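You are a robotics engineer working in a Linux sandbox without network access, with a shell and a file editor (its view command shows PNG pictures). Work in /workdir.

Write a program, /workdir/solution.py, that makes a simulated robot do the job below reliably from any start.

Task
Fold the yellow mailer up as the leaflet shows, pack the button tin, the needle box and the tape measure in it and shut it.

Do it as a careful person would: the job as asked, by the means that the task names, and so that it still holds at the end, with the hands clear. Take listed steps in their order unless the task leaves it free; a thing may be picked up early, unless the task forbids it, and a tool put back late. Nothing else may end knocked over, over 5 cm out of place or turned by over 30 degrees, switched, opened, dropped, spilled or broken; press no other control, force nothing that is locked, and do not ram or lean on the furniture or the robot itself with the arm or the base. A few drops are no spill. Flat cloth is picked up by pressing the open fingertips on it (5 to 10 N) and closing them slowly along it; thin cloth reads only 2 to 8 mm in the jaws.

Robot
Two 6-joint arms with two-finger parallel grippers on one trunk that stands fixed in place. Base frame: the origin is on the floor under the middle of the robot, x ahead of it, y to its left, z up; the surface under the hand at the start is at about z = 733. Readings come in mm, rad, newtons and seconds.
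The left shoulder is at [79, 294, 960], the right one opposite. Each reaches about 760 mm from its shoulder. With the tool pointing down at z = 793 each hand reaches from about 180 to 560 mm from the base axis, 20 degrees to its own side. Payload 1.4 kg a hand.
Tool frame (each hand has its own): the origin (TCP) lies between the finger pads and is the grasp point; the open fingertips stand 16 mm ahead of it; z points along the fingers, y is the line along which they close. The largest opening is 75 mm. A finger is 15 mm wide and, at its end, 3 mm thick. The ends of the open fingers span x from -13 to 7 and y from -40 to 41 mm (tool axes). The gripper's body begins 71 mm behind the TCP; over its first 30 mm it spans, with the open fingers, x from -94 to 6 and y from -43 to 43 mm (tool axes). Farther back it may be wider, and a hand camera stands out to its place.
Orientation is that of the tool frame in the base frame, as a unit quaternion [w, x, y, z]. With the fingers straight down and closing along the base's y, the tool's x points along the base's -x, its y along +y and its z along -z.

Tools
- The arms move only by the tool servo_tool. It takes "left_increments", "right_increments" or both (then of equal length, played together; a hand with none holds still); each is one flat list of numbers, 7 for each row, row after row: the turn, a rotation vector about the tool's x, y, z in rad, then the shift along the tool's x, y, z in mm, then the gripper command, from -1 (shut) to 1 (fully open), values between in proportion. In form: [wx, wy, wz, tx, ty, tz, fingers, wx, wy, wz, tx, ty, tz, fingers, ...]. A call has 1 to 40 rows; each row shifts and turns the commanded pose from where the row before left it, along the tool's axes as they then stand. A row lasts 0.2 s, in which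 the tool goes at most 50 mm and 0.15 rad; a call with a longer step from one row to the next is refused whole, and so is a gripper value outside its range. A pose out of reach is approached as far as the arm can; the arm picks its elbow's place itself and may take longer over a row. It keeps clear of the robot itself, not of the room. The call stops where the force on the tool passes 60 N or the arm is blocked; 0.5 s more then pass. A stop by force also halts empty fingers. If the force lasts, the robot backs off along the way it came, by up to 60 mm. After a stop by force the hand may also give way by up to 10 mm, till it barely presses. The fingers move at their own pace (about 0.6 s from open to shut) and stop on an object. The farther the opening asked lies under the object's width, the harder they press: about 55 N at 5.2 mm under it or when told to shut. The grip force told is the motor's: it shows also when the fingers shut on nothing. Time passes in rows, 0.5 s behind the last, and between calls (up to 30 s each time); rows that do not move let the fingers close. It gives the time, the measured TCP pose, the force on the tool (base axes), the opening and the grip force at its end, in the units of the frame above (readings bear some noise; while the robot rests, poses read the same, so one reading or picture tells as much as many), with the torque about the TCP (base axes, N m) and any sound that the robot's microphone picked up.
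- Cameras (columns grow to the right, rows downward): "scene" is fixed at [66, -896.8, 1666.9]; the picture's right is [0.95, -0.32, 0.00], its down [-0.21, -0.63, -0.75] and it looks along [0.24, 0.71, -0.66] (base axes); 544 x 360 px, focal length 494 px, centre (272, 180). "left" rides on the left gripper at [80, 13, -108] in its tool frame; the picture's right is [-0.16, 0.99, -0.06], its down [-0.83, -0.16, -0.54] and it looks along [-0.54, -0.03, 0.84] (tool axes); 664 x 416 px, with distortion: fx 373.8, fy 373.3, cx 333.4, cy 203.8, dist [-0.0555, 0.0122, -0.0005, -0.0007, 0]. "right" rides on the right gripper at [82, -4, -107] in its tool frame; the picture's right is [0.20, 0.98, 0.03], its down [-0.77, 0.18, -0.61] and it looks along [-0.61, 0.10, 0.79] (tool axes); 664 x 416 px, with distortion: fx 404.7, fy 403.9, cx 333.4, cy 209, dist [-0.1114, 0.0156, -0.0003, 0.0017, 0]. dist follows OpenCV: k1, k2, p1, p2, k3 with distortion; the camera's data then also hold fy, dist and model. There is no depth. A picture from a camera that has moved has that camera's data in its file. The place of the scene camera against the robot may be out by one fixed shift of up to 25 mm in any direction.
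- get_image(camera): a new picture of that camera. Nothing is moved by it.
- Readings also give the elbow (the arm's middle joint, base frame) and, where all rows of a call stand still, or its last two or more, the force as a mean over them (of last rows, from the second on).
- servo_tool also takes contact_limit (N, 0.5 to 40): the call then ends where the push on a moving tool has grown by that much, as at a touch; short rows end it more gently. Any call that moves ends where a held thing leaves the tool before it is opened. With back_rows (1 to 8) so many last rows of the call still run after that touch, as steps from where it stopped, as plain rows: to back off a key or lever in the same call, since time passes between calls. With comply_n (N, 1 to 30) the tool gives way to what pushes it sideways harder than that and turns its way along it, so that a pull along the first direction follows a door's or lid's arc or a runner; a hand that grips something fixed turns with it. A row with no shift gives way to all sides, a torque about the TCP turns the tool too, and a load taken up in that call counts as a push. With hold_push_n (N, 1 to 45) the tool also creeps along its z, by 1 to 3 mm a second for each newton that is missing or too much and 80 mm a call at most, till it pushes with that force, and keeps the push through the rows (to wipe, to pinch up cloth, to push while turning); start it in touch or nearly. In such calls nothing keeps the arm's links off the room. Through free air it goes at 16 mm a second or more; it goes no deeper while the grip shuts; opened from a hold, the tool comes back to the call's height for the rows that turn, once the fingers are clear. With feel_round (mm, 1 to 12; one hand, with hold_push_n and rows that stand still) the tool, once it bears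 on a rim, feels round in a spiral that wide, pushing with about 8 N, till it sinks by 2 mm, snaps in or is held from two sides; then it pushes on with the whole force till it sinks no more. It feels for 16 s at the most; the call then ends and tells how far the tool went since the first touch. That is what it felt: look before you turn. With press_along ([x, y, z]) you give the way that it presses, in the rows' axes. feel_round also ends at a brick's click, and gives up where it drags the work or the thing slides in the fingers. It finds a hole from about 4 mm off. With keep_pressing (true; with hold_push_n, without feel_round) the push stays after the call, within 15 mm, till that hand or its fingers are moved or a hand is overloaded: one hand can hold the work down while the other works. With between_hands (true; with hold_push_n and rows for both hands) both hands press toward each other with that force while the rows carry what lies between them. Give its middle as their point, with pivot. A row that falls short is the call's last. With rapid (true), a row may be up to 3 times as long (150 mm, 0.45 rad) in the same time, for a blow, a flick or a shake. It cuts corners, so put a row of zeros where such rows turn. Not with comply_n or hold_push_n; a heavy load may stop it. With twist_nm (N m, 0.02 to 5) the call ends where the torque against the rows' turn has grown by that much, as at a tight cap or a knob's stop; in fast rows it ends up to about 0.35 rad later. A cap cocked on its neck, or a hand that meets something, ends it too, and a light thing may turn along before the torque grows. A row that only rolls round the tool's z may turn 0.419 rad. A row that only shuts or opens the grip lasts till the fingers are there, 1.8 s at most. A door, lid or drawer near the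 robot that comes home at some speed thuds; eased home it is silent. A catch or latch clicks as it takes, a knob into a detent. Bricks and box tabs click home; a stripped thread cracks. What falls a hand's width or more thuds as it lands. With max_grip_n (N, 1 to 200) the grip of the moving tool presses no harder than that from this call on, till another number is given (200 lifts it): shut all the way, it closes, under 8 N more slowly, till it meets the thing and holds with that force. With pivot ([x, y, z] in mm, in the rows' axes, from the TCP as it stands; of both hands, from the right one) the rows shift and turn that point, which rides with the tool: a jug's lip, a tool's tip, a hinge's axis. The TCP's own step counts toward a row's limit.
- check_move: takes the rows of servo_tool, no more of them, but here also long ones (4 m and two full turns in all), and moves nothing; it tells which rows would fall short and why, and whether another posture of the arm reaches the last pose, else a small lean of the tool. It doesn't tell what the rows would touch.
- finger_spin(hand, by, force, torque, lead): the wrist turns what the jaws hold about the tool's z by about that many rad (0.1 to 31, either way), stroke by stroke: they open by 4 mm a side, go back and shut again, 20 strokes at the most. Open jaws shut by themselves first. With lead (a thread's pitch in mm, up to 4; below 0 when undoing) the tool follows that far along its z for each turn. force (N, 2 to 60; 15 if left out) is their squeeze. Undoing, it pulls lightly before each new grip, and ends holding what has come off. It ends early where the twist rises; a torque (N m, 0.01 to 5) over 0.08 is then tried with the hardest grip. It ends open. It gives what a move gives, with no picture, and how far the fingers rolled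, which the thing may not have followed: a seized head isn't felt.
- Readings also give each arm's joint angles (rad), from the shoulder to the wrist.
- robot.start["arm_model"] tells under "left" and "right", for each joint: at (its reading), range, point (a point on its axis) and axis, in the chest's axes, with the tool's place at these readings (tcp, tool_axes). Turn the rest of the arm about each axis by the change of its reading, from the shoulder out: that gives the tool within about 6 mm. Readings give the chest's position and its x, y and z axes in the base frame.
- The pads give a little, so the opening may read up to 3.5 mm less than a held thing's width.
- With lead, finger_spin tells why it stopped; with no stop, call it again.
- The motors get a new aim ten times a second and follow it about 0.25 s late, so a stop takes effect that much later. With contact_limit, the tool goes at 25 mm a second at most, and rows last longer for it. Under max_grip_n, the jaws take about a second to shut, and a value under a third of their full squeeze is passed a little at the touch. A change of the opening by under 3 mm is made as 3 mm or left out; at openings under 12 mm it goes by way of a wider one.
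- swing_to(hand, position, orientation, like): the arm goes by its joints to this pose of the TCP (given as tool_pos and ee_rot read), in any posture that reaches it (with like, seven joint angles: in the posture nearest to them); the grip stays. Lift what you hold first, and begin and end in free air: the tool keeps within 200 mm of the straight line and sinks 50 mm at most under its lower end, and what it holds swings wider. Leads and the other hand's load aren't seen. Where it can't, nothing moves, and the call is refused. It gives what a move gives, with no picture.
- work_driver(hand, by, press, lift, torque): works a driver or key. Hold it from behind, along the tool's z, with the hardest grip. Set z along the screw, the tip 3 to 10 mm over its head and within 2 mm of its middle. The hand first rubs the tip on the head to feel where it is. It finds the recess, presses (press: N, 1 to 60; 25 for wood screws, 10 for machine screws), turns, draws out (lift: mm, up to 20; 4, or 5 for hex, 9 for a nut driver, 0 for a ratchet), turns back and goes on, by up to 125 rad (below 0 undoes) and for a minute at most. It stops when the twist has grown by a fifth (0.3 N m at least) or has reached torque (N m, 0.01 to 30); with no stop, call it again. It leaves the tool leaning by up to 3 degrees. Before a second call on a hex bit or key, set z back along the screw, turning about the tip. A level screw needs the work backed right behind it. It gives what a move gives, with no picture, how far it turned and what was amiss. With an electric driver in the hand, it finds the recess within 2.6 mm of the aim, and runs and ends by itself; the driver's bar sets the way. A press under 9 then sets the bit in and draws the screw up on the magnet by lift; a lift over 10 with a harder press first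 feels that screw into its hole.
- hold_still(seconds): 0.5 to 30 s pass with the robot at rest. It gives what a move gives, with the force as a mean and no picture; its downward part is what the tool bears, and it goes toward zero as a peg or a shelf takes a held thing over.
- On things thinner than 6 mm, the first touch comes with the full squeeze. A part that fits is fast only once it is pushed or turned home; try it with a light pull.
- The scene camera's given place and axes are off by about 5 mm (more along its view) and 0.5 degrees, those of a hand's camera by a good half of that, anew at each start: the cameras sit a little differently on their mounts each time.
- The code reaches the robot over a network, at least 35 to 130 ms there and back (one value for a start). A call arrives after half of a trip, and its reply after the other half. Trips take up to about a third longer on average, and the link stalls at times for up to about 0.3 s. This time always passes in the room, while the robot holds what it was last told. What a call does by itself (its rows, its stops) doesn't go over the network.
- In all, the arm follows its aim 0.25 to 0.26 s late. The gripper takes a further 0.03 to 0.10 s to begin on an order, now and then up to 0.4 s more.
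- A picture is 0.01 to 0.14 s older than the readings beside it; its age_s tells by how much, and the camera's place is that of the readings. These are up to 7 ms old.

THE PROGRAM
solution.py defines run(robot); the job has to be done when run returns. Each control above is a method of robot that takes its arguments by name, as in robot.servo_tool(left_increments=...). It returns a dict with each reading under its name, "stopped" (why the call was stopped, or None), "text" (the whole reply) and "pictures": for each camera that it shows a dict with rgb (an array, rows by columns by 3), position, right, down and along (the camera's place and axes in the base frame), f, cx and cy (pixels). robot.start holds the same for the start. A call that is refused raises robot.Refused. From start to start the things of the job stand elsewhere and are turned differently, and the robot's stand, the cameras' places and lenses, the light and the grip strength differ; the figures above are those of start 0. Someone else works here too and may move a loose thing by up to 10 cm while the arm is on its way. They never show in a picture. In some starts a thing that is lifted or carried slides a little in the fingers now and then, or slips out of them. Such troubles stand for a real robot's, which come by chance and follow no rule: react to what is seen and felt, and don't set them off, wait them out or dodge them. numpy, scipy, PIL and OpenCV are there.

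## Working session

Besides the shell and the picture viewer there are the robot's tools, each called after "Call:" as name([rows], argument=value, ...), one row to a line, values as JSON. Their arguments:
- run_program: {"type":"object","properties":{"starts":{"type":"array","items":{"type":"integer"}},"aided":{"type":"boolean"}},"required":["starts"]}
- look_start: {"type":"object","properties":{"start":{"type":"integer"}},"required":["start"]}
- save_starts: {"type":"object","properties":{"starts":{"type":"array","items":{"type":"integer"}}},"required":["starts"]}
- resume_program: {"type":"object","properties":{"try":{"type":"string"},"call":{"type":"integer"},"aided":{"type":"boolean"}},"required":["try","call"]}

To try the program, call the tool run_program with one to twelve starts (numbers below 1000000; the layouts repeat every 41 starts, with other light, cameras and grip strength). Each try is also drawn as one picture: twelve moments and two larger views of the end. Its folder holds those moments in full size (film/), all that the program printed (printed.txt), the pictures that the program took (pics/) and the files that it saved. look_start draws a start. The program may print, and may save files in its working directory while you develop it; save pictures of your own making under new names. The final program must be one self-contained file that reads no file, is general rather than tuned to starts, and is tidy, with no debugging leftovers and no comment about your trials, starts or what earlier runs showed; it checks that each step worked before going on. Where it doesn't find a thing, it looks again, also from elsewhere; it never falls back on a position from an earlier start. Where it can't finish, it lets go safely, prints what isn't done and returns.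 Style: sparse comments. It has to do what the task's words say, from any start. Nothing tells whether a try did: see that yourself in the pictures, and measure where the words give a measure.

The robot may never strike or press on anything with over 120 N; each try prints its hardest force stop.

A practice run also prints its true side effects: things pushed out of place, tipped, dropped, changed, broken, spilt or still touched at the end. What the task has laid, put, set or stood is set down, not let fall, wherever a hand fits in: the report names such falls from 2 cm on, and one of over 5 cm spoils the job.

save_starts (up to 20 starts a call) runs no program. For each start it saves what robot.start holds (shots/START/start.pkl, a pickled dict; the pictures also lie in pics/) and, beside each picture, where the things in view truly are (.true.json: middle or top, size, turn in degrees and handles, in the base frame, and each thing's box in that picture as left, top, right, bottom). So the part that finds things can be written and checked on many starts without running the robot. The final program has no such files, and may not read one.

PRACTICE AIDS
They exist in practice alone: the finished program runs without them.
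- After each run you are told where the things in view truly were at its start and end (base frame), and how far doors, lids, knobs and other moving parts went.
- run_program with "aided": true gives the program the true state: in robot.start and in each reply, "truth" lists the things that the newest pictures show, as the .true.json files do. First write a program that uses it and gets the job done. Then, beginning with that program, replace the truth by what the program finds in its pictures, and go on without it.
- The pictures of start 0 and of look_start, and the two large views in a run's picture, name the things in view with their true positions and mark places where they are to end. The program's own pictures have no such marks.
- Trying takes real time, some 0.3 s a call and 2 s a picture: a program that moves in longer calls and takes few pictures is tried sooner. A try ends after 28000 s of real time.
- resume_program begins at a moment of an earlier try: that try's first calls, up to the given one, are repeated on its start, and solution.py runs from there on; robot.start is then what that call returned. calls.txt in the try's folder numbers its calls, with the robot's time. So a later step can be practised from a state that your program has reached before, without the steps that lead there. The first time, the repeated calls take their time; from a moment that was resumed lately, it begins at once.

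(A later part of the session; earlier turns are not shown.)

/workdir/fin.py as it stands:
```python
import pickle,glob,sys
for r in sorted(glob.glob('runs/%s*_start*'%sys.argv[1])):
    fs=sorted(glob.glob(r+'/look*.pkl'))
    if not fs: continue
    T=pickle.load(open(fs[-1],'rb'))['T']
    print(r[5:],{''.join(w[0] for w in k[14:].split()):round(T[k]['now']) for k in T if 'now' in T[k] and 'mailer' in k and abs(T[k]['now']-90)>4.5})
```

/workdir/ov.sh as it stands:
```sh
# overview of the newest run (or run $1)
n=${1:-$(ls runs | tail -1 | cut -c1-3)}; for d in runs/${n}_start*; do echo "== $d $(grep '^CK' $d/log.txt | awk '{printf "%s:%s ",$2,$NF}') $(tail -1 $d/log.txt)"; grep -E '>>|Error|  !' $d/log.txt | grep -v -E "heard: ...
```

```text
truly, parts that move: yellow mailer right front ear turns from 90 (shut) to 0 (open) degrees: -0 at the start, -26.7 to 159.4 on the way, 89.5 at the end; yellow mailer front wall turns from 90 (shut) to 0 (open) degrees: 0 at the start, 0 to 145.8 on the way, 89.4 at the end; yellow mailer right outer wall turns from 90 (shut) to 0 (open) degrees: -0 at the start, -0 to 90.5 on the way, 89.5 at the end; yellow mailer right wall top turns from 90 (shut) to 0 (open) degrees: 0 at the start, 0 to 99.4 on the way, 91.3 at the end; yellow mailer right inner wall turns from 90 (shut) to 0 (open) degrees: 0 at the start, 0 to 109 on the way, 87.9 at the end; yellow mailer left front ear turns from 90 (shut) to 0 (open) degrees: -0 at the start, -26.7 to 155.6 on the way, 89.5 at the end; yellow mailer left back ear turns from 90 (shut) to 0 (open) degrees: 0 at the start, 0 to 149.8 on the way, 89.5 at the end; yellow mailer right back ear turns from 90 (shut) to 0 (open) degrees: 0 at the start, 0 to 151.1 on the way, 89.5 at the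 end

start 48: the program ran to its end; ended at 1000 s after 642 calls; force stops 0; side effects: none; picture: runs/127_start48/film.png
truly, at the start (base frame, mm): yellow mailer middle [553.0, -67.0, 728.0], turned 76.0 degrees; button tin middle [671.0, -401.0, 738.0], turned -22.0 degrees; yellow mailer inside top [549.0, -66.0, 729.0], turned 76.0 degrees; needle box middle [584.0, 292.0, 736.0], turned -95.0 degrees; tape measure middle [413.0, 263.0, 736.0], turned -35.0 degrees; yellow mailer right lid wing middle [411.0, 79.0, 728.0], turned to 0.0 degrees (shut 90.0, open 0.0); yellow mailer tuck flap middle [308.0, -5.0, 728.0], turned to -0.0 degrees (shut 90.0, open 0.0); yellow mailer lid middle [386.0, -25.0, 728.0], turned to -0.0 degrees (shut 90.0, open 0.0); yellow mailer right back ear middle [500.0, 71.0, 728.0], turned to 0.0 degrees (shut 90.0, open 0.0); yellow mailer back wall middle [469.0, -46.0, 728.0], turned to -0.0 degrees (shut 90.0, open 0.0); yellow mailer left lid wing middle [359.0, -128.0, 728.0], turned to 0.0 degrees (shut 90.0, open 0.0); yellow mailer right outer wall middle [584.0, 55.0, 728.0], turned to -0.0 degrees (shut 90.0, open 0.0); yellow mailer right wall top middle [591.0, 85.0, 728.0], turned to 0.0 degrees (shut 90.0, open 0.0); yellow mailer right inner wall middle [599.0, 115.0, 728.0], turned to 0.0 degrees (shut 90.0, open 0.0); yellow mailer left back ear middle [441.0, -163.0, 728.0], turned to 0.0 degrees (shut 90.0, open 0.0); yellow mailer left inner wall middle [507.0, -248.0, 728.0], turned to 0.0 degrees (shut 90.0, open 0.0)
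truly, at the end (base frame, mm): yellow mailer middle [378.0, 64.0, 728.0], turned -129.0 degrees; button tin middle [671.0, -401.0, 738.0], turned -22.0 degrees; yellow mailer inside top [381.0, 61.0, 729.0], turned -129.0 degrees; needle box middle [408.0, 381.0, 736.0], turned -166.0 degrees; tape measure middle [417.0, 485.0, 736.0], turned 1.0 degrees; yellow mailer right lid wing middle [435.0, -107.0, 797.0], turned to -58.3 degrees (shut 90.0, open 0.0); yellow mailer front wall middle [330.0, 102.0, 755.0], turned to 86.0 degrees (shut 90.0, open 0.0); yellow mailer left front ear middle [410.0, 159.0, 756.0], turned to 90.9 degrees (shut 90.0, open 0.0); yellow mailer right inner wall middle [284.0, -54.0, 799.0], turned to 4.5 degrees (shut 90.0, open 0.0); yellow mailer right wall top middle [294.0, -42.0, 773.0], turned to 4.9 degrees (shut 90.0, open 0.0); yellow mailer right back ear middle [364.0, -48.0, 765.0], turned to 87.8 degrees (shut 90.0, open 0.0); yellow mailer right outer wall middle [306.0, -27.0, 749.0], turned to 50.6 degrees (shut 90.0, open 0.0); yellow mailer left outer wall middle [457.0, 162.0, 728.0], turned to 0.3 degrees (shut 90.0, open 0.0); yellow mailer left back ear middle [484.0, 101.0, 765.0], turned to 89.2 degrees (shut 90.0, open 0.0); yellow mailer right front ear middle [293.0, 13.0, 756.0], turned to 94.0 degrees (shut 90.0, open 0.0); yellow mailer left wall top middle [476.0, 186.0, 728.0], turned to 0.0 degrees (shut 90.0, open 0.0)
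truly, parts that move: yellow mailer right lid wing turns from 90 (shut) to 0 (open) degrees: 0 at the start, -105.3 to 0 on the way, -58.3 at the end; yellow mailer tuck flap turns from 90 (shut) to 0 (open) degrees: -0 at the start, -0 to 1.4 on the way, 1.4 at the end; yellow mailer lid turns from 90 (shut) to 0 (open) degrees: -0 at the start, -4.1 to 1.2 on the way, 0.3 at the end; yellow mailer right back ear turns from 90 (shut) to 0 (open) degrees: 0 at the start, 0 to 149.6 on the way, 87.8 at the end; yellow mailer back wall turns from 90 (shut) to 0 (open) degrees: -0 at the start, -0 to 89.2 on the way, 45.3 at the end; yellow mailer left lid wing turns from 90 (shut) to 0 (open) degrees: 0 at the start, 0 to 0 on the way, 0 at the end; yellow mailer right outer wall turns from 90 (shut) to 0 (open) degrees: -0 at the start, -0 to 91.3 on the way, 50.6 at the end; yellow mailer right wall top turns from 90 (shut) to 0 (open) degrees: 0 at the start, 0 to 15.5 on the way, 4.9 at the end

start 53: the program ran to its end; ended at 908 s after 598 calls; force stops 0; side effects: none; picture: runs/127_start53/film.png
truly, at the start (base frame, mm): yellow mailer middle [499.0, 86.0, 732.0], turned 155.0 degrees; button tin middle [461.0, -224.0, 742.0], turned 86.0 degrees; yellow mailer inside top [497.0, 83.0, 734.0], turned 155.0 degrees; needle box middle [349.0, 367.0, 741.0], turned -175.0 degrees; tape measure middle [507.0, 291.0, 740.0], turned 138.0 degrees; yellow mailer right front ear middle [424.0, 214.0, 732.0], turned to -0.0 degrees (shut 90.0, open 0.0); yellow mailer right wall top middle [356.0, 152.0, 732.0], turned to 0.0 degrees (shut 90.0, open 0.0); yellow mailer right inner wall middle [329.0, 164.0, 732.0], turned to 0.0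 degrees (shut 90.0, open 0.0); yellow mailer right outer wall middle [384.0, 139.0, 732.0], turned to -0.0 degrees (shut 90.0, open 0.0); yellow mailer right lid wing middle [330.0, -26.0, 732.0], turned to 0.0 degrees (shut 90.0, open 0.0); yellow mailer front wall middle [535.0, 165.0, 732.0], turned to 0.0 degrees (shut 90.0, open 0.0); yellow mailer right back ear middle [354.0, 59.0, 732.0], turned to 0.0 degrees (shut 90.0, open 0.0); yellow mailer tuck flap middle [394.0, -143.0, 732.0], turned to -0.0 degrees (shut 90.0, open 0.0); yellow mailer lid middle [428.0, -70.0, 732.0], turned to -0.0 degrees (shut 90.0, open 0.0); yellow mailer back wall middle [463.0, 8.0, 732.0], turned to -0.0 degrees (shut 90.0, open 0.0); yellow mailer left lid wing middle [525.0, -115.0, 732.0], turned to 0.0 degrees (shut 90.0, open 0.0)
truly, at the end (base frame, mm): yellow mailer middle [377.0, 55.0, 772.0], turned -85.0 degrees; button tin middle [421.0, -388.0, 742.0], turned 59.0 degrees; needle box middle [420.0, 383.0, 741.0], turned -166.0 degrees; tape measure middle [418.0, 483.0, 740.0], turned 168.0 degrees; yellow mailer left front ear middle [361.0, 151.0, 817.0], turned to 85.0 degrees (shut 90.0, open 0.0); yellow mailer right wall top middle [420.0, -74.0, 806.0], turned to 57.5 degrees (shut 90.0, open 0.0); yellow mailer left wall top middle [363.0, 211.0, 773.0], turned to -0.0 degrees (shut 90.0, open 0.0); yellow mailer left outer wall middle [365.0, 180.0, 773.0], turned to 0.7 degrees (shut 90.0, open 0.0); yellow mailer right inner wall middle [432.0, -51.0, 821.0], turned to 30.0 degrees (shut 90.0, open 0.0); yellow mailer left inner wall middle [360.0, 241.0, 773.0], turned to -0.0 degrees (shut 90.0, open 0.0); yellow mailer right front ear middle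 [379.0, -41.0, 817.0], turned to 88.7 degrees (shut 90.0, open 0.0); yellow mailer right outer wall middle [402.0, -59.0, 788.0], turned to 50.9 degrees (shut 90.0, open 0.0); yellow mailer left back ear middle [437.0, 156.0, 759.0], turned to 88.2 degrees (shut 90.0, open 0.0); yellow mailer front wall middle [350.0, 52.0, 833.0], turned to 85.2 degrees (shut 90.0, open 0.0); yellow mailer right back ear middle [455.0, -34.0, 758.0], turned to 88.1 degrees (shut 90.0, open 0.0); yellow mailer left lid wing middle [524.0, 176.0, 733.0], turned to 0.0 degrees (shut 90.0, open 0.0)
truly, parts that move: yellow mailer right front ear turns from 90 (shut) to 0 (open) degrees: -0 at the start, -28.2 to 156.2 on the way, 88.7 at the end; yellow mailer right wall top turns from 90 (shut) to 0 (open) degrees: 0 at the start, 0 to 100.5 on the way, 57.5 at the end; yellow mailer right inner wall turns from 90 (shut) to 0 (open) degrees: 0 at the start, 0 to 59.7 on the way, 30 at the end; yellow mailer right outer wall turns from 90 (shut) to 0 (open) degrees: -0 at the start, -0 to 90.7 on the way, 50.9 at the end; yellow mailer right lid wing turns from 90 (shut) to 0 (open) degrees: 0 at the start, -5.7 to 1.3 on the way, 1.3 at the end; yellow mailer front wall turns from 90 (shut) to 0 (open) degrees: 0 at the start, 0 to 146.9 on the way, 85.2 at the end; yellow mailer right back ear turns from 90 (shut) to 0 (open) degrees: 0 at the start, 0 to 150.2 on the way, 88.1 at the end; yellow mailer tuck flap turns from 90 (shut) to 0 (open) degrees: -0 at the start, -0.1 to -0 on the way, 0 at the end

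start 57: the program ran to its end; ended at 179 s after 146 calls; force stops 0; side effects: none; picture: runs/127_start57/film.png
truly, at the start (base frame, mm): yellow mailer middle [401.0, 119.0, 726.0], turned -173.0 degrees; button tin middle [295.0, -216.0, 737.0], turned 38.0 degrees; yellow mailer inside top [402.0, 115.0, 728.0], turned -173.0 degrees; needle box middle [409.0, 359.0, 735.0], turned -145.0 degrees; tape measure middle [287.0, 324.0, 734.0], turned 53.0 degrees; yellow mailer right back ear middle [292.0, 19.0, 726.0], turned to 0.0 degrees (shut 90.0, open 0.0); yellow mailer right lid wing middle [317.0, -66.0, 726.0], turned to 0.0 degrees (shut 90.0, open 0.0); yellow mailer right wall top middle [245.0, 99.0, 726.0], turned to 0.0 degrees (shut 90.0, open 0.0); yellow mailer right outer wall middle [276.0, 103.0, 726.0], turned to -0.0 degrees (shut 90.0, open 0.0); yellow mailer right inner wall middle [215.0, 95.0, 726.0], turned to 0.0 degrees (shut 90.0, open 0.0); yellow mailer back wall middle [412.0, 33.0, 726.0], turned to -0.0 degrees (shut 90.0, open 0.0); yellow mailer lid middle [423.0, -51.0, 726.0], turned to -0.0 degrees (shut 90.0, open 0.0); yellow mailer tuck flap middle [434.0, -132.0, 726.0], turned to -0.0 degrees (shut 90.0, open 0.0); yellow mailer right front ear middle [270.0, 188.0, 726.0], turned to -0.0 degrees (shut 90.0, open 0.0); yellow mailer front wall middle [390.0, 204.0, 726.0], turned to 0.0 degrees (shut 90.0, open 0.0); yellow mailer left lid wing middle [530.0, -39.0, 726.0], turned to 0.0 degrees (shut 90.0, open 0.0)
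truly, at the end (base frame, mm): yellow mailer middle [401.0, 119.0, 726.0], turned -173.0 degrees; button tin middle [295.0, -216.0, 737.0], turned 38.0 degrees; yellow mailer inside top [402.0, 115.0, 728.0], turned -173.0 degrees; needle box middle [410.0, 382.0, 735.0], turned -166.0 degrees; tape measure middle [252.0, 268.0, 734.0], turned 50.0 degrees; yellow mailer right front ear middle [270.0, 188.0, 726.0], turned to -0.0 degrees (shut 90.0, open 0.0); yellow mailer right lid wing middle [317.0, -66.0, 726.0], turned to 0.0 degrees (shut 90.0, open 0.0); yellow mailer front wall middle [390.0, 204.0, 726.0], turned to 0.0 degrees (shut 90.0, open 0.0); yellow mailer right outer wall middle [276.0, 103.0, 726.0], turned to -0.0 degrees (shut 90.0, open 0.0); yellow mailer tuck flap middle [434.0, -132.0, 726.0], turned to -0.0 degrees (shut 90.0, open 0.0); yellow mailer right wall top middle [245.0, 99.0, 726.0], turned to 0.0 degrees (shut 90.0, open 0.0); yellow mailer right inner wall middle [215.0, 95.0, 726.0], turned to 0.0 degrees (shut 90.0, open 0.0); yellow mailer lid middle [423.0, -51.0, 726.0], turned to -0.0 degrees (shut 90.0, open 0.0); yellow mailer right back ear middle [292.0, 19.0, 726.0], turned to 0.0 degrees (shut 90.0, open 0.0); yellow mailer back wall middle [412.0, 33.0, 726.0], turned to -0.0 degrees (shut 90.0, open 0.0); yellow mailer left front ear middle [510.0, 219.0, 726.0], turned to -0.0 degrees (shut 90.0, open 0.0)
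truly, parts that move: yellow mailer right back ear turns from 90 (shut) to 0 (open) degrees: 0 at the start, 0 to 0 on the way, 0 at the end; yellow mailer right lid wing turns from 90 (shut) to 0 (open) degrees: 0 at the start, 0 to 0 on the way, 0 at the end; yellow mailer right wall top turns from 90 (shut) to 0 (open) degrees: 0 at the start, 0 to 0 on the way, 0 at the end; yellow mailer right outer wall turns from 90 (shut) to 0 (open) degrees: -0 at the start, -0 to -0 on the way, -0 at the end; yellow mailer right inner wall turns from 90 (shut) to 0 (open) degrees: 0 at the start, 0 to 0 on the way, 0 at the end; yellow mailer back wall turns from 90 (shut) to 0 (open) degrees: -0 at the start, -0 to -0 on the way, -0 at the end; yellow mailer lid turns from 90 (shut) to 0 (open) degrees: -0 at the start, -0 to -0 on the way, -0 at the end; yellow mailer tuck flap turns from 90 (shut) to 0 (open) degrees: -0 at the start, -0 to -0 on the way, -0 at the end

start 63: the program ran to its end; ended at 1689 s after 1043 calls; force stops 0; side effects: none; picture: runs/127_start63/film.png
truly, at the start (base frame, mm): yellow mailer middle [429.0, -126.0, 722.0], turned 98.0 degrees; button tin middle [391.0, -496.0, 732.0], turned -140.0 degrees; yellow mailer inside top [425.0, -127.0, 724.0], turned 98.0 degrees; needle box middle [481.0, 166.0, 731.0], turned -175.0 degrees; tape measure middle [600.0, 104.0, 730.0], turned 55.0 degrees; yellow mailer left lid wing middle [273.0, -257.0, 722.0], turned to 0.0 degrees (shut 90.0, open 0.0); yellow mailer left back ear middle [362.0, -258.0, 722.0], turned to 0.0 degrees (shut 90.0, open 0.0); yellow mailer back wall middle [343.0, -139.0, 722.0], turned to -0.0 degrees (shut 90.0, open 0.0);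 yellow mailer lid middle [259.0, -151.0, 722.0], turned to -0.0 degrees (shut 90.0, open 0.0); yellow mailer left outer wall middle [447.0, -251.0, 722.0], turned to -0.0 degrees (shut 90.0, open 0.0); yellow mailer left wall top middle [451.0, -281.0, 722.0], turned to 0.0 degrees (shut 90.0, open 0.0); yellow mailer tuck flap middle [179.0, -163.0, 722.0], turned to -0.0 degrees (shut 90.0, open 0.0); yellow mailer left inner wall middle [456.0, -311.0, 722.0], turned to 0.0 degrees (shut 90.0, open 0.0); yellow mailer right lid wing middle [242.0, -45.0, 722.0], turned to 0.0 degrees (shut 90.0, open 0.0); yellow mailer left front ear middle [531.0, -233.0, 722.0], turned to -0.0 degrees (shut 90.0, open 0.0); yellow mailer right back ear middle [327.0, -19.0, 722.0], turned to 0.0 degrees (shut 90.0, open 0.0)
truly, at the end (base frame, mm): yellow mailer middle [426.0, 1.0, 722.0], turned -89.0 degrees; yellow mailer left wall top middle [423.0, 96.0, 777.0], turned to 93.6 degrees (shut 90.0, open 0.0); yellow mailer right wall top middle [428.0, -94.0, 777.0], turned to 92.5 degrees (shut 90.0, open 0.0); yellow mailer left outer wall middle [423.0, 99.0, 750.0], turned to 89.5 degrees (shut 90.0, open 0.0); yellow mailer left lid wing middle [423.0, 88.0, 755.0], turned to 88.9 degrees (shut 90.0, open 0.0); yellow mailer left inner wall middle [424.0, 92.0, 750.0], turned to 85.6 degrees (shut 90.0, open 0.0); yellow mailer right outer wall middle [428.0, -98.0, 750.0], turned to 89.5 degrees (shut 90.0, open 0.0); yellow mailer right lid wing middle [428.0, -86.0, 755.0], turned to 88.9 degrees (shut 90.0, open 0.0); yellow mailer right inner wall middle [428.0, -90.0, 750.0], turned to 86.8 degrees (shut 90.0, open 0.0); yellow mailer lid middle [426.0, 1.0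, 775.0], turned to 91.0 degrees (shut 90.0, open 0.0); yellow mailer front wall middle [366.0, -1.0, 749.0], turned to 89.1 degrees (shut 90.0, open 0.0); yellow mailer tuck flap middle [369.0, 0.0, 748.0], turned to 88.5 degrees (shut 90.0, open 0.0); yellow mailer back wall middle [484.0, 2.0, 750.0], turned to 91.3 degrees (shut 90.0, open 0.0); leaflet middle [795.0, -233.0, 853.0], turned -96.0 degrees
truly, parts that move: yellow mailer left lid wing turns from 90 (shut) to 0 (open) degrees: 0 at the start, -0.1 to 150.3 on the way, 88.9 at the end; yellow mailer left back ear turns from 90 (shut) to 0 (open) degrees: 0 at the start, 0 to 151.9 on the way, 89.5 at the end; yellow mailer back wall turns from 90 (shut) to 0 (open) degrees: -0 at the start, -0 to 91.4 on the way, 91.3 at the end; yellow mailer lid turns from 90 (shut) to 0 (open) degrees: -0 at the start, -2 to 91 on the way, 91 at the end; yellow mailer left outer wall turns from 90 (shut) to 0 (open) degrees: -0 at the start, -0 to 90.5 on the way, 89.5 at the end; yellow mailer left wall top turns from 90 (shut) to 0 (open) degrees: 0 at the start, -0.1 to 99.7 on the way, 93.6 at the end; yellow mailer tuck flap turns from 90 (shut) to 0 (open) degrees: -0 at the start, -1 to 111.3 on the way, 88.5 at the end; yellow mailer left inner wall turns from 90 (shut) to 0 (open) degrees: 0 at the start, 0 to 109.3 on the way, 85.6 at the end

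start 66: the program ran to its end; ended at 1611 s after 1068 calls; force stops 0; side effects: none; picture: runs/127_start66/film.png
truly, at the start (base frame, mm): yellow mailer middle [386.0, -147.0, 728.0], turned 144.0 degrees; button tin middle [333.0, -465.0, 739.0], turned 168.0 degrees; yellow mailer inside top [384.0, -151.0, 729.0], turned 144.0 degrees; needle box middle [650.0, 72.0, 736.0], turned -107.0 degrees; tape measure middle [402.0, 143.0, 735.0], turned 77.0 degrees; yellow mailer right front ear middle [338.0, -7.0, 728.0], turned to -0.0 degrees (shut 90.0, open 0.0); yellow mailer right inner wall middle [235.0, -37.0, 728.0], turned to 0.0 degrees (shut 90.0, open 0.0); yellow mailer right wall top middle [259.0, -55.0, 728.0], turned to 0.0 degrees (shut 90.0, open 0.0); yellow mailer right outer wall middle [284.0, -73.0, 728.0], turned to -0.0 degrees (shut 90.0, open 0.0); yellow mailer back wall middle [335.0, -217.0, 728.0], turned to -0.0 degrees (shut 90.0, open 0.0); yellow mailer lid middle [286.0, -286.0, 728.0], turned to -0.0 degrees (shut 90.0, open 0.0); yellow mailer right back ear middle [238.0, -145.0, 728.0], turned to 0.0 degrees (shut 90.0, open 0.0); yellow mailer right lid wing middle [198.0, -224.0, 728.0], turned to 0.0 degrees (shut 90.0, open 0.0); yellow mailer left back ear middle [434.0, -287.0, 728.0], turned to 0.0 degrees (shut 90.0, open 0.0); yellow mailer left lid wing middle [371.0, -350.0, 728.0], turned to 0.0 degrees (shut 90.0, open 0.0); yellow mailer tuck flap middle [238.0, -352.0, 728.0], turned to -0.0 degrees (shut 90.0, open 0.0)
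truly, at the end (base frame, mm): yellow mailer middle [405.0, -15.0, 728.0], turned -87.0 degrees; yellow mailer left wall top middle [400.0, 80.0, 783.0], turned to 93.5 degrees (shut 90.0, open 0.0); yellow mailer right wall top middle [411.0, -110.0, 783.0], turned to 92.0 degrees (shut 90.0, open 0.0); yellow mailer left outer wall middle [400.0, 84.0, 755.0], turned to 89.5 degrees (shut 90.0, open 0.0); yellow mailer left lid wing middle [400.0, 72.0, 760.0], turned to 88.9 degrees (shut 90.0, open 0.0); yellow mailer left inner wall middle [400.0, 76.0, 755.0], turned to 85.7 degrees (shut 90.0, open 0.0); yellow mailer right outer wall middle [411.0, -113.0, 755.0], turned to 89.5 degrees (shut 90.0, open 0.0); yellow mailer right lid wing middle [410.0, -102.0, 760.0], turned to 88.9 degrees (shut 90.0, open 0.0); yellow mailer right inner wall middle [410.0, -106.0, 755.0], turned to 87.3 degrees (shut 90.0, open 0.0); yellow mailer lid middle [406.0, -15.0, 780.0], turned to 91.2 degrees (shut 90.0, open 0.0); yellow mailer front wall middle [346.0, -18.0, 755.0], turned to 89.3 degrees (shut 90.0, open 0.0); yellow mailer back wall middle [464.0, -11.0, 755.0], turned to 91.1 degrees (shut 90.0, open 0.0)
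truly, parts that move: yellow mailer right front ear turns from 90 (shut) to 0 (open) degrees: -0 at the start, -30.5 to 154.5 on the way, 89.5 at the end; yellow mailer right inner wall turns from 90 (shut) to 0 (open) degrees: 0 at the start, 0 to 109.8 on the way, 87.3 at the end; yellow mailer right wall top turns from 90 (shut) to 0 (open) degrees: 0 at the start, 0 to 99.3 on the way, 92 at the end; yellow mailer right outer wall turns from 90 (shut) to 0 (open) degrees: -0 at the start, -0 to 90.5 on the way, 89.5 at the end; yellow mailer back wall turns from 90 (shut) to 0 (open) degrees: -0 at the start, -0 to 91.4 on the way, 91.1 at the end; yellow mailer lid turns from 90 (shut) to 0 (open) degrees: -0 at the start, -3 to 91.2 on the way, 91.2 at the end; yellow mailer right back ear turns from 90 (shut) to 0 (open) degrees: 0 at the start, 0 to 153.1 on the way, 89.5 at the end; yellow mailer right lid wing turns from 90 (shut) to 0 (open) degrees: 0 at the start, 0 to 150.2 on the way, 88.9 at the end

start 69: the program ran to its end; ended at 908 s after 589 calls; force stops 0; side effects: none; picture: runs/127_start69/film.png
truly, at the start (base frame, mm): yellow mailer middle [414.0, -157.0, 725.0], turned -109.0 degrees; button tin middle [545.0, 186.0, 735.0], turned -90.0 degrees; yellow mailer inside top [418.0, -159.0, 727.0], turned -109.0 degrees; needle box middle [650.0, -39.0, 734.0], turned 59.0 degrees; tape measure middle [491.0, -437.0, 733.0], turned 72.0 degrees; yellow mailer right outer wall middle [374.0, -277.0, 725.0], turned to -0.0 degrees (shut 90.0, open 0.0); yellow mailer right wall top middle [364.0, -306.0, 725.0], turned to 0.0 degrees (shut 90.0, open 0.0); yellow mailer right back ear middle [456.0, -299.0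, 725.0], turned to 0.0 degrees (shut 90.0, open 0.0); yellow mailer right inner wall middle [354.0, -335.0, 725.0], turned to 0.0 degrees (shut 90.0, open 0.0); yellow mailer left front ear middle [372.0, -16.0, 725.0], turned to -0.0 degrees (shut 90.0, open 0.0); yellow mailer right front ear middle [295.0, -245.0, 725.0], turned to -0.0 degrees (shut 90.0, open 0.0); yellow mailer back wall middle [496.0, -185.0, 725.0], turned to -0.0 degrees (shut 90.0, open 0.0); yellow mailer left inner wall middle [474.0, 20.0, 725.0], turned to 0.0 degrees (shut 90.0, open 0.0); yellow mailer left wall top middle [465.0, -9.0, 725.0], turned to 0.0 degrees (shut 90.0, open 0.0); yellow mailer front wall middle [333.0, -130.0, 725.0], turned to 0.0 degrees (shut 90.0, open 0.0); yellow mailer right lid wing middle [544.0, -314.0, 725.0], turned to 0.0 degrees (shut 90.0, open 0.0)
truly, at the end (base frame, mm): yellow mailer middle [310.0, 64.0, 767.0], turned -119.0 degrees; button tin middle [389.0, 388.0, 735.0], turned -62.0 degrees; tape measure middle [491.0, -437.0, 733.0], turned 72.0 degrees; yellow mailer left front ear middle [352.0, 148.0, 812.0], turned to 92.9 degrees (shut 90.0, open 0.0); yellow mailer right inner wall middle [297.0, -52.0, 811.0], turned to 53.0 degrees (shut 90.0, open 0.0); yellow mailer right wall top middle [275.0, -67.0, 800.0], turned to 45.9 degrees (shut 90.0, open 0.0); yellow mailer front wall middle [289.0, 76.0, 829.0], turned to 86.0 degrees (shut 90.0, open 0.0); yellow mailer left outer wall middle [372.0, 174.0, 768.0], turned to 1.1 degrees (shut 90.0, open 0.0); yellow mailer left wall top middle [387.0, 201.0, 768.0], turned to 1.1 degrees (shut 90.0, open 0.0); yellow mailer left inner wall middle [403.0, 227.0, 770.0],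 turned to 1.2 degrees (shut 90.0, open 0.0); yellow mailer right outer wall middle [267.0, -44.0, 782.0], turned to 52.0 degrees (shut 90.0, open 0.0); yellow mailer right front ear middle [259.0, -16.0, 811.0], turned to 89.5 degrees (shut 90.0, open 0.0); yellow mailer right back ear middle [321.0, -54.0, 752.0], turned to 83.8 degrees (shut 90.0, open 0.0); yellow mailer right lid wing middle [394.0, -105.0, 727.0], turned to -3.8 degrees (shut 90.0, open 0.0); yellow mailer left back ear middle [415.0, 115.0, 753.0], turned to 88.6 degrees (shut 90.0, open 0.0); yellow mailer back wall middle [371.0, 31.0, 726.0], turned to 47.3 degrees (shut 90.0, open 0.0)
truly, parts that move: yellow mailer right outer wall turns from 90 (shut) to 0 (open) degrees: -0 at the start, -0 to 90.9 on the way, 52 at the end; yellow mailer right wall top turns from 90 (shut) to 0 (open) degrees: 0 at the start, 0 to 98.2 on the way, 45.9 at the end; yellow mailer right back ear turns from 90 (shut) to 0 (open) degrees: 0 at the start, 0 to 151.5 on the way, 83.8 at the end; yellow mailer right inner wall turns from 90 (shut) to 0 (open) degrees: 0 at the start, -1.2 to 106.1 on the way, 53 at the end; yellow mailer left front ear turns from 90 (shut) to 0 (open) degrees: -0 at the start, -25.2 to 159.8 on the way, 92.9 at the end; yellow mailer right front ear turns from 90 (shut) to 0 (open) degrees: -0 at the start, -25.2 to 161.7 on the way, 89.5 at the end; yellow mailer back wall turns from 90 (shut) to 0 (open) degrees: -0 at the start, -0 to 90.1 on the way, 47.3 at the end; yellow mailer left inner wall turns from 90 (shut) to 0 (open) degrees: 0 at the start, 0 to 1.2 on the way, 1.2 at the end

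start 76: the program ran to its end; ended at 1456 s after 961 calls; force stops 0; side effects: none; picture: runs/127_start76/film.png
truly, at the start (base frame, mm): yellow mailer middle [376.0, -92.0, 740.0], turned 91.0 degrees; button tin middle [399.0, 216.0, 749.0], turned -26.0 degrees; yellow mailer inside top [372.0, -92.0, 741.0], turned 91.0 degrees; needle box middle [237.0, 421.0, 748.0], turned 108.0 degrees; tape measure middle [493.0, -341.0, 747.0], turned -30.0 degrees; yellow mailer back wall middle [289.0, -93.0, 740.0], turned to -0.0 degrees (shut 90.0, open 0.0); yellow mailer right inner wall middle [374.0, 95.0, 740.0], turned to 0.0 degrees (shut 90.0, open 0.0); yellow mailer right wall top middle [374.0, 65.0, 740.0], turned to 0.0 degrees (shut 90.0, open 0.0); yellow mailer left back ear middle [292.0, -214.0, 740.0], turned to 0.0 degrees (shut 90.0, open 0.0); yellow mailer right back ear middle [289.0, 28.0, 740.0], turned to 0.0 degrees (shut 90.0, open 0.0); yellow mailer left outer wall middle [377.0, -218.0, 740.0], turned to -0.0 degrees (shut 90.0, open 0.0); yellow mailer right outer wall middle [374.0, 34.0, 740.0], turned to -0.0 degrees (shut 90.0, open 0.0); yellow mailer lid middle [204.0, -94.0, 740.0], turned to -0.0 degrees (shut 90.0, open 0.0); yellow mailer left lid wing middle [204.0, -201.0, 740.0], turned to 0.0 degrees (shut 90.0, open 0.0); yellow mailer left wall top middle [378.0, -249.0, 740.0], turned to 0.0 degrees (shut 90.0, open 0.0); yellow mailer right lid wing middle [202.0, 13.0, 740.0], turned to 0.0 degrees (shut 90.0, open 0.0)
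truly, at the end (base frame, mm): yellow mailer middle [398.0, 12.0, 740.0], turned -89.0 degrees; yellow mailer left wall top middle [397.0, 107.0, 795.0], turned to 92.5 degrees (shut 90.0, open 0.0); yellow mailer right wall top middle [399.0, -83.0, 795.0], turned to 92.7 degrees (shut 90.0, open 0.0); yellow mailer left outer wall middle [397.0, 110.0, 768.0], turned to 89.5 degrees (shut 90.0, open 0.0); yellow mailer left inner wall middle [397.0, 103.0, 768.0], turned to 86.8 degrees (shut 90.0, open 0.0); yellow mailer right outer wall middle [400.0, -87.0, 768.0], turned to 89.5 degrees (shut 90.0, open 0.0); yellow mailer right lid wing middle [399.0, -75.0, 773.0], turned to 88.9 degrees (shut 90.0, open 0.0); yellow mailer right inner wall middle [399.0, -79.0, 768.0], turned to 86.5 degrees (shut 90.0, open 0.0); yellow mailer lid middle [398.0, 12.0, 793.0], turned to 91.0 degrees (shut 90.0, open 0.0); yellow mailer front wall middle [339.0, 11.0, 767.0], turned to 89.1 degrees (shut 90.0, open 0.0); yellow mailer tuck flap middle [342.0, 11.0, 766.0], turned to 88.5 degrees (shut 90.0, open 0.0); yellow mailer back wall middle [457.0, 13.0, 768.0], turned to 91.3 degrees (shut 90.0, open 0.0)
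truly, parts that move: yellow mailer back wall turns from 90 (shut) to 0 (open) degrees: -0 at the start, -0 to 91.4 on the way, 91.3 at the end; yellow mailer right inner wall turns from 90 (shut) to 0 (open) degrees: 0 at the start, 0 to 108.7 on the way, 86.5 at the end; yellow mailer right wall top turns from 90 (shut) to 0 (open) degrees: 0 at the start, 0 to 99.4 on the way, 92.7 at the end; yellow mailer left back ear turns from 90 (shut) to 0 (open) degrees: 0 at the start, 0 to 153.4 on the way, 89.5 at the end; yellow mailer right back ear turns from 90 (shut) to 0 (open) degrees: 0 at the start, 0 to 151.5 on the way, 89.5 at the end; yellow mailer left outer wall turns from 90 (shut) to 0 (open) degrees: -0 at the start, -0 to 90.5 on the way, 89.5 at the end; yellow mailer right outer wall turns from 90 (shut) to 0 (open) degrees: -0 at the start, -0 to 90.5 on the way, 89.5 at the end; yellow mailer lid turns from 90 (shut) to 0 (open) degrees: -0 at the start, -1.4 to 91 on the way, 91 at the end
```

```bash
cd /workdir && sh ov.sh; python3 fin.py 127
```

```text
== runs/127_start41 0:50 1:124 2:174 3:196 4:219 5:266 6:307 7:336 8:369 9:391 10:478 11:544 12:597 13:645 14:683 15:712 16:741 17:780 18:857  real 2026s
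== runs/127_start43 0:50 1:180 2:230 3:264 4:299 5:346 6:387 7:415 8:448 9:470 10:538 11:622 12:675 13:725 14:764 15:793 16:822 17:861 18:943  real 2236s
  >> button tin: it has slipped out
== runs/127_start45 0:50 1:170 2:220 3:242 4:265 5:312 6:353 7:381 8:415 9:437 10:513 11:612 12:654 13:694 14:731 15:760 16:789 17:828 18:905  real 2136s
== runs/127_start48 0:50 1:156 2:206 3:240 4:275 5:322 6:363 7:392 8:424 9:446  real 1552s
  ! 497 ['the right forearm leant on something, up to 17 N']
  ! 498 ['the right forearm leant on something, up to 15 N']
  ! 499 ['the right forearm leant on something, up to 12 N']
  ! 500 ['the right forearm leant on something, up to 11 N']
  ! 501 ['the right forearm leant on something, up to 10 N']
  ! 502 ['the right forearm leant on something, up to 10 N']
  ! 522 ['the right forearm leant on something, up to 20 N']
  ! 523 ['the right forearm leant on something, up to 7 N']
  ! 524 ['the right forearm leant on something, up to 7 N']
  ! 532 ['right hand out of reach, approached as far as the arm can: row 8 (row 8: the arm would meet the other arm; short by 20.0 mm and 0.105 rad)',
== runs/127_start53 0:50 1:178 2:228 3:250 4:273 5:320 6:361 7:390 8:422 9:444  real 1279s
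  ! 496 ['right hand out of reach, approached as far as the arm can: row 2 (row 2: the arm would meet the other arm; short by 4.0 mm and 0.052 rad)', 
  >> trouble: the right hand fell short
  ! 497 ['the right forearm leant on something, up to 5 N']
  ! 498 ['left hand out of reach, approached as far as the arm can: row 2 (row 2: the arm would meet the other arm; short by 9.0 mm and 0.035 rad)']
  ! 501 ['left hand out of reach, approached as far as the arm can: row 2 (row 2: the arm would meet the other arm; short by 5.0 mm and 0.017 rad)']
  >> trouble: the mailer is not as expected
  >> trouble: the mailer is not as expected
== runs/127_start57 0:50  real 190s
  ! 109 ["left hand out of reach, approached as far as the arm can: row 12 (row 12: the arm would meet the robot's body; short by 4.0 mm and 0.07 rad)
  >> trouble: the left hand fell short
  >> trouble: the left hand cannot reach [178. 277. 801.]
  >> trouble: the left hand cannot reach [178. 277. 801.]
== runs/127_start63 0:50 1:161 2:211 3:233 4:256 5:303 6:344 7:372 8:405 9:427 10:580 11:678 12:752 13:806 14:873 15:902 16:931 17:970 18:1043  real 2542s
== runs/127_start66 0:50 1:262 2:312 3:334 4:357 5:404 6:445 7:474 8:507 9:529 10:615 11:712 12:749 13:800 14:839 15:868 16:897 17:936 18:1068  real 2395s
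== runs/127_start69 0:50 1:161 2:211 3:233 4:268 5:315 6:356 7:385 8:417 9:439  real 1269s
  ! 476 ['the right forearm leant on something, up to 10 N']
  ! 477 ['the right forearm leant on something, up to 7 N']
  ! 478 ['the right forearm leant on something, up to 7 N']
  ! 479 ['the right forearm leant on something, up to 7 N']
  ! 480 ['the right forearm leant on something, up to 6 N']
  ! 481 ['the left forearm leant on something, up to 6 N']
  ! 484 ['left hand out of reach, approached as far as the arm can: row 1 (row 1: the arm would meet the other arm; short by 27.0 mm and 0.087 rad)']
  >> trouble: the left hand fell short
  ! 490 ['left hand out of reach, approached as far as the arm can: row 3 (row 3: the arm would meet the other arm; short by 20.0 mm and 0.017 rad)']
  ! 491 ['right hand out of reach, approached as far as the arm can: row 2 (row 2: the arm would meet the other arm; short by 19.0 mm and 0.0 rad)']
== runs/127_start76 0:50 1:144 2:194 3:216 4:239 5:286 6:327 7:356 8:388 9:410 10:508 11:607 12:648 13:699 14:737 15:766 16:795 17:834 18:961  real 2264s
127_start41 {}
127_start43 {}
127_start45 {}
127_start48 {'llw': 0, 'rlw': -58, 'lbe': 135, 'tf': 0, 'l': -4, 'low': 0, 'lwt': 0, 'liw': 0, 'rwt': 5, 'riw': 4, 'row': 51}
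127_start53 {'riw': 30, 'rwt': 58, 'row': 51, 'tf': 0, 'rlw': -1, 'l': -1, 'bw': 43, 'llw': 0, 'fw': 85, 'lfe': 85, 'low': 1, 'lwt': 0, 'liw': 0}
127_start63 {}
127_start66 {}
127_start69 {'row': 52, 'low': 1, 'rwt': 46, 'bw': 47, 'lwt': 1, 'liw': 1, 'riw': 53, 'rbe': 84, 'rlw': -4, 'l': -1, 'llw': 0, 'tf': 0}
127_start76 {}
```

```bash
cd /workdir && sh ov.sh 127 200 8; wc -l src/*.py
```

```text
== runs/127_start41 0:50 1:124 2:174 3:196 4:219 5:266 6:307 7:336 8:369 9:391 10:478 11:544 12:597 13:645 14:683 15:712 16:741 17:780 18:857  real 2026s
== runs/127_start43 0:50 1:180 2:230 3:264 4:299 5:346 6:387 7:415 8:448 9:470 10:538 11:622 12:675 13:725 14:764 15:793 16:822 17:861 18:943  real 2236s
  >> button tin: it has slipped out
== runs/127_start45 0:50 1:170 2:220 3:242 4:265 5:312 6:353 7:381 8:415 9:437 10:513 11:612 12:654 13:694 14:731 15:760 16:789 17:828 18:905  real 2136s
== runs/127_start48 0:50 1:156 2:206 3:240 4:275 5:322 6:363 7:392 8:424 9:446  real 1552s
  ! 497 ['the right forearm leant on something, up to 17 N']
  ! 498 ['the right forearm leant on something, up to 15 N']
  ! 499 ['the right forearm leant on something, up to 12 N']
  ! 500 ['the right forearm leant on something, up to 11 N']
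  ! 501 ['the right forearm leant on something, up to 10 N']
  ! 502 ['the right forearm leant on something, up to 10 N']
  ! 522 ['the right forearm leant on something, up to 20 N']
  ! 523 ['the right forearm leant on something, up to 7 N']
== runs/127_start53 0:50 1:178 2:228 3:250 4:273 5:320 6:361 7:390 8:422 9:444  real 1279s
  ! 496 ['right hand out of reach, approached as far as the arm can: row 2 (row 2: the arm would meet the other arm; short by 4.0 mm and 0.052 rad)', 'the right forearm leant on something, up to 5 N']
  >> trouble: the right hand fell short
  ! 497 ['the right forearm leant on something, up to 5 N']
  ! 498 ['left hand out of reach, approached as far as the arm can: row 2 (row 2: the arm would meet the other arm; short by 9.0 mm and 0.035 rad)']
  ! 501 ['left hand out of reach, approached as far as the arm can: row 2 (row 2: the arm would meet the other arm; short by 5.0 mm and 0.017 rad)']
  >> trouble: the mailer is not as expected
  >> trouble: the mailer is not as expected
== runs/127_start57 0:50  real 190s
  ! 109 ["left hand out of reach, approached as far as the arm can: row 12 (row 12: the arm would meet the robot's body; short by 4.0 mm and 0.07 rad)"]
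  >> trouble: the left hand fell short
  >> trouble: the left hand cannot reach [178. 277. 801.]
  >> trouble: the left hand cannot reach [178. 277. 801.]
== runs/127_start63 0:50 1:161 2:211 3:233 4:256 5:303 6:344 7:372 8:405 9:427 10:580 11:678 12:752 13:806 14:873 15:902 16:931 17:970 18:1043  real 2542s
== runs/127_start66 0:50 1:262 2:312 3:334 4:357 5:404 6:445 7:474 8:507 9:529 10:615 11:712 12:749 13:800 14:839 15:868 16:897 17:936 18:1068  real 2395s
== runs/127_start69 0:50 1:161 2:211 3:233 4:268 5:315 6:356 7:385 8:417 9:439  real 1269s
  ! 476 ['the right forearm leant on something, up to 10 N']
  ! 477 ['the right forearm leant on something, up to 7 N']
  ! 478 ['the right forearm leant on something, up to 7 N']
  ! 479 ['the right forearm leant on something, up to 7 N']
  ! 480 ['the right forearm leant on something, up to 6 N']
  ! 481 ['the left forearm leant on something, up to 6 N']
  ! 484 ['left hand out of reach, approached as far as the arm can: row 1 (row 1: the arm would meet the other arm; short by 27.0 mm and 0.087 rad)']
  >> trouble: the left hand fell short
== runs/127_start76 0:50 1:144 2:194 3:216 4:239 5:286 6:327 7:356 8:388 9:410 10:508 11:607 12:648 13:699 14:737 15:766 16:795 17:834 18:961  real 2264s
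    58 src/arm.py
   173 src/bench.py
    44 src/box.py
    58 src/cam.py
    56 src/dev.py
   141 src/dev2.py
    37 src/e1.py
    29 src/e10.py
    15 src/e11.py
    58 src/e12.py
   218 src/e13.py
   218 src/e13_full.py
    13 src/e14.py
    24 src/e2.py
    13 src/e3.py
    13 src/e4.py
    27 src/e5.py
    17 src/e6.py
    17 src/e7.py
    16 src/e8.py
    50 src/e9.py
    45 src/job.py
     7 src/job0.py
    88 src/kin.py
   154 src/lid.py
   171 src/lid_old.py
    51 src/pack.py
   229 src/rig.py
    30 src/rig0.py
   341 src/setup.py
   160 src/sides.py
   126 src/sight.py
   120 src/table.py
   166 src/track.py
   181 src/walls.py
  3164 total
```

```bash
cd /workdir && cat src/sides.py
```

```text
ROLL = ' outer', ' top', ' inner'


def rolled(wall, curl, r):
    """A point on the outside of the right inner wall, and that wall's axes."""
    R, t = fold({'right outer': wall, 'right top': 0.8 * curl, 'right inner': 0.2 * curl})['right inner']
    return R @ vec(160.1 + r, -3, -1.5) + t, R


def astride(tilt):
    """Tool axes with the pads along the right wall, pointing in by this tilt and leaning away from the lid."""
    return ry(tilt) @ stance(-90, 90, 27)


class Sides(Walls):
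    """Rolls the side walls over the ears and locks their tabs in the slots."""

    def braced(self, s, force):
        return self.aim(s).moved(push=self.way(s, -force, 0, -16))

    def prop_back(self, s):
        """Holds the mailer down by a back ear, with the back wall just short of upright to keep the lid clear."""
        pinch, hinge, goal = self.take_ear(s, 25, 27), (0, 59, 1.5), 88
        self.go({s: [self.swung(pinch, hinge, rx(a), (0, 0, -min(2 + a / 3, 9)))
                     for a in np.linspace(0, goal - self.box['back'], 8)]}, 50)
        self.box['back'] = goal
        for _ in range(7):
            self.go({s: self.swung(self.aim(s), hinge, rx(1.2 * (goal - self.box['back'])), (0, 0, -16))}, rest=2)
            self.look([-s], {'back': (80, 92.5)})
            if abs(self.box['back'] - goal) < 0.8:
                break

    def clamp_side(self, s):
        def pinch(z, gap, force=0):
            return self.pose(s, (95, 0.45 * (25 - z), z), (-90, 90, 26), gap, push=(0, 0, -force))

        self.go({s: [pinch(85, 36), pinch(25, 36)]})
        if not 5 < self.grip(s) < 14:
            raise Trouble('the side wall is not in the fingers')
        self.go({s: pinch(25, 0, 16)})

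    def raise_side(self, s):
        """Lifts the wall by its edge on the lower finger, and starts its curl."""
        def under(wall, curl, force=0.0):
            edge, R = rolled(wall, curl, 51.6)
            p = edge - ry(-max(45, wall + curl)) @ vec(16, 3, 0)
            return self.pose(s, p, astride(45), 44, (1, 0, 0), force * R[:, 2])

        wall, holding = self.box[HAND[s] + ' outer'], self.aim(-s)
        start = under(max(10, wall - 8), 0)
        if wall < 20:
            # Tipping the whole blank a little lifts the flat wall's edge over the fingertip.
            self.go({-s: self.swung(holding, (-98 * s, 0, 0), ry(-5 * s), (0, 0, -10))})
        self.go({s: [start.moved(self.way(s, 30, 0, 70)), start.moved(self.way(s, 30, 0, 0)), start]})
        self.go({s: under(max(14, wall), 8, 0.5), -s: holding}, 50)
        self.go({s: [under(a, 18 + a / 11, 1 + a / 110) for a in np.linspace(max(25, wall), 90, 5)]}, 70)
        self.go({s: [under(90, 50, 3), under(90, 80, 3.6)], -s: self.braced(-s, 2)}, 50)
        self.rig.wait(5)
        self.go({s: [under(90, 50, 1), under(75, 32), under(55, 26), under(55, 26).moved(self.way(s, 45, 0, 35))],
                 -s: holding}, 70)
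        self.box.update({HAND[s] + part: a for part, a in zip(ROLL, (52, 42, 3))})

    def roll_side(self, s):
        """The upper finger rolls the inner wall over while the lower one keeps the outer wall upright."""
        def upper(wall, curl, force=0.0):
            return self.pose(s, rolled(wall, curl, 13)[0] + 2 * UP, astride(52), 38, (-1, 0, 0), (-force, 0, 0))

        def lower(z, tilt, gap):
            return self.pose(s, (100, -3, z), astride(tilt), gap, (1, 0, 0), (-tilt / 20, 0, 0))

        wall, top, inner = (self.box[HAND[s] + part] for part in ROLL)
        curl = np.clip(top + inner, 50, 80)
        start = upper(wall - 12, curl)
        self.go({s: [start.moved(self.way(s, 35, 0, 75)), start.moved(self.way(s, 35, 0, 15)), start]})
        self.go({s: [upper(a, curl, a / 36) for a in np.linspace(wall, 90, 4)],
                 -s: [self.braced(-s, force) for force in (0, 1, 2)]}, 50)
        way = [upper(90, a, 2.5) for a in np.arange(curl + 15, 80, 15)] + [lower(*step) for step in (
            (31, 52, 36), (28, 49, 35), (25, 42, 35), (22, 33, 35), (19, 22, 34), (16, 11, 32), (12, 0, 30))]
        self.rig.bear(HAND[s], [(pose, -UP) for pose in way], 4, 12, 40)
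        down = self.at(s).p[2] < way[-1].p[2] + 10
        self.go({s: self.at(s).moved(gap=30), -s: self.braced(-s, 0)}, 40)
        if not down:
            self.grip(s, 50)
            self.go({s: upper(60, 30).moved(gap=50)}, 60)
        return down

    def lock_side(self, s):
        """Closes the doubled wall in small steps, so that its tabs come to rest over their slots and drop in."""
        def pinch(z, gap, force=0):
            return self.pose(s, (95, -3, z), astride(0), gap, push=(0, 0, -force))

        clicks = self.rig.clicks
        self.go({s: pinch(11, 30)}, 40, rest=1)
        for gap in np.arange(12.5, 8, -0.7):
            self.grip(s, gap + 4)
            self.grip(s, gap)
            if self.rig.clicks > clicks:
                break
        else:
            self.grip(s, 14)
            self.go({s: pinch(19, 14)}, 40, rest=1)
            self.grip(s, force=10)
            self.go({s: pinch(19, 0, 22)}, rest=4)
            self.rig.wait(4)
        self.let_go(s, 35)

    def seat_side(self, s):
        def top(z, force=0):
            return self.pose(s, (92.5, -4, z), astride(0), push=(0, 0, -force))

        self.go({s: [top(75), top(63)]})
        self.rig.settle(HAND[s])
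        with suppress(Trouble):
            self.go({s: [top(59, force) for force in np.repeat((6, 16, 26), (3, 3, 7))]})
        self.go({s: [top(59), top(90)]})

    def fold_side(self, s):
        creases, front = {HAND[s] + part: (0, 90) for part in ROLL}, {'front': (70, 100)}
        ear = HAND[s] + ' front ear'
        self.centre_tray({'back': (20, 95), **front, **({ear: (40, 120)} if self.box[HAND[s] + ' outer'] < 25 else {})})
        if self.box[ear] < 81:
            self.sweep_front_ear(s)
            self.centre_tray({'back': (20, 95), **front})
        first = self.box[HAND[-s] + ' outer'] < 80
        resumed = first and self.box['back'] > 78
        if not first:
            self.clamp_side(-s)
        elif resumed:
            self.clamp_front(-s, 16)
        else:
            self.prop_back(-s)
        presses, home = 0, False
        for n in range(12):
            self.look([s], creases)
            wall, *curl = (self.box[name] for name in creases)
            if wall > 72 and sum(curl) > 135:
                self.box.update(dict.fromkeys([*creases, HAND[s] + ' back ear', HAND[s] + ' front ear'], 90))
                if home or presses == 5:
                    self.box['back'], self.rig.clicks = 90, 0
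                    return self.let_go(-s, 36)
                # The tabs click a little before they are right home. Silent ones stand beside their slots.
                home = self.rig.clicks >= 2
                self.look([s], front)
                if home or presses % 2 == 0:
                    self.seat_side(s)
                else:
                    self.go({s: self.pose(s, (93, -3, 85), astride(0), 34)})
                    self.lock_side(s)
                presses += 1
            elif resumed or (wall < 25 and n > 1):
                break
            elif wall < 25 or sum(curl) < 12:
                self.raise_side(s)
            elif self.roll_side(s):
                self.lock_side(s)
                presses = 0
            self.park(s)
        raise Trouble('the %s side wall does not lock' % HAND[s])
```

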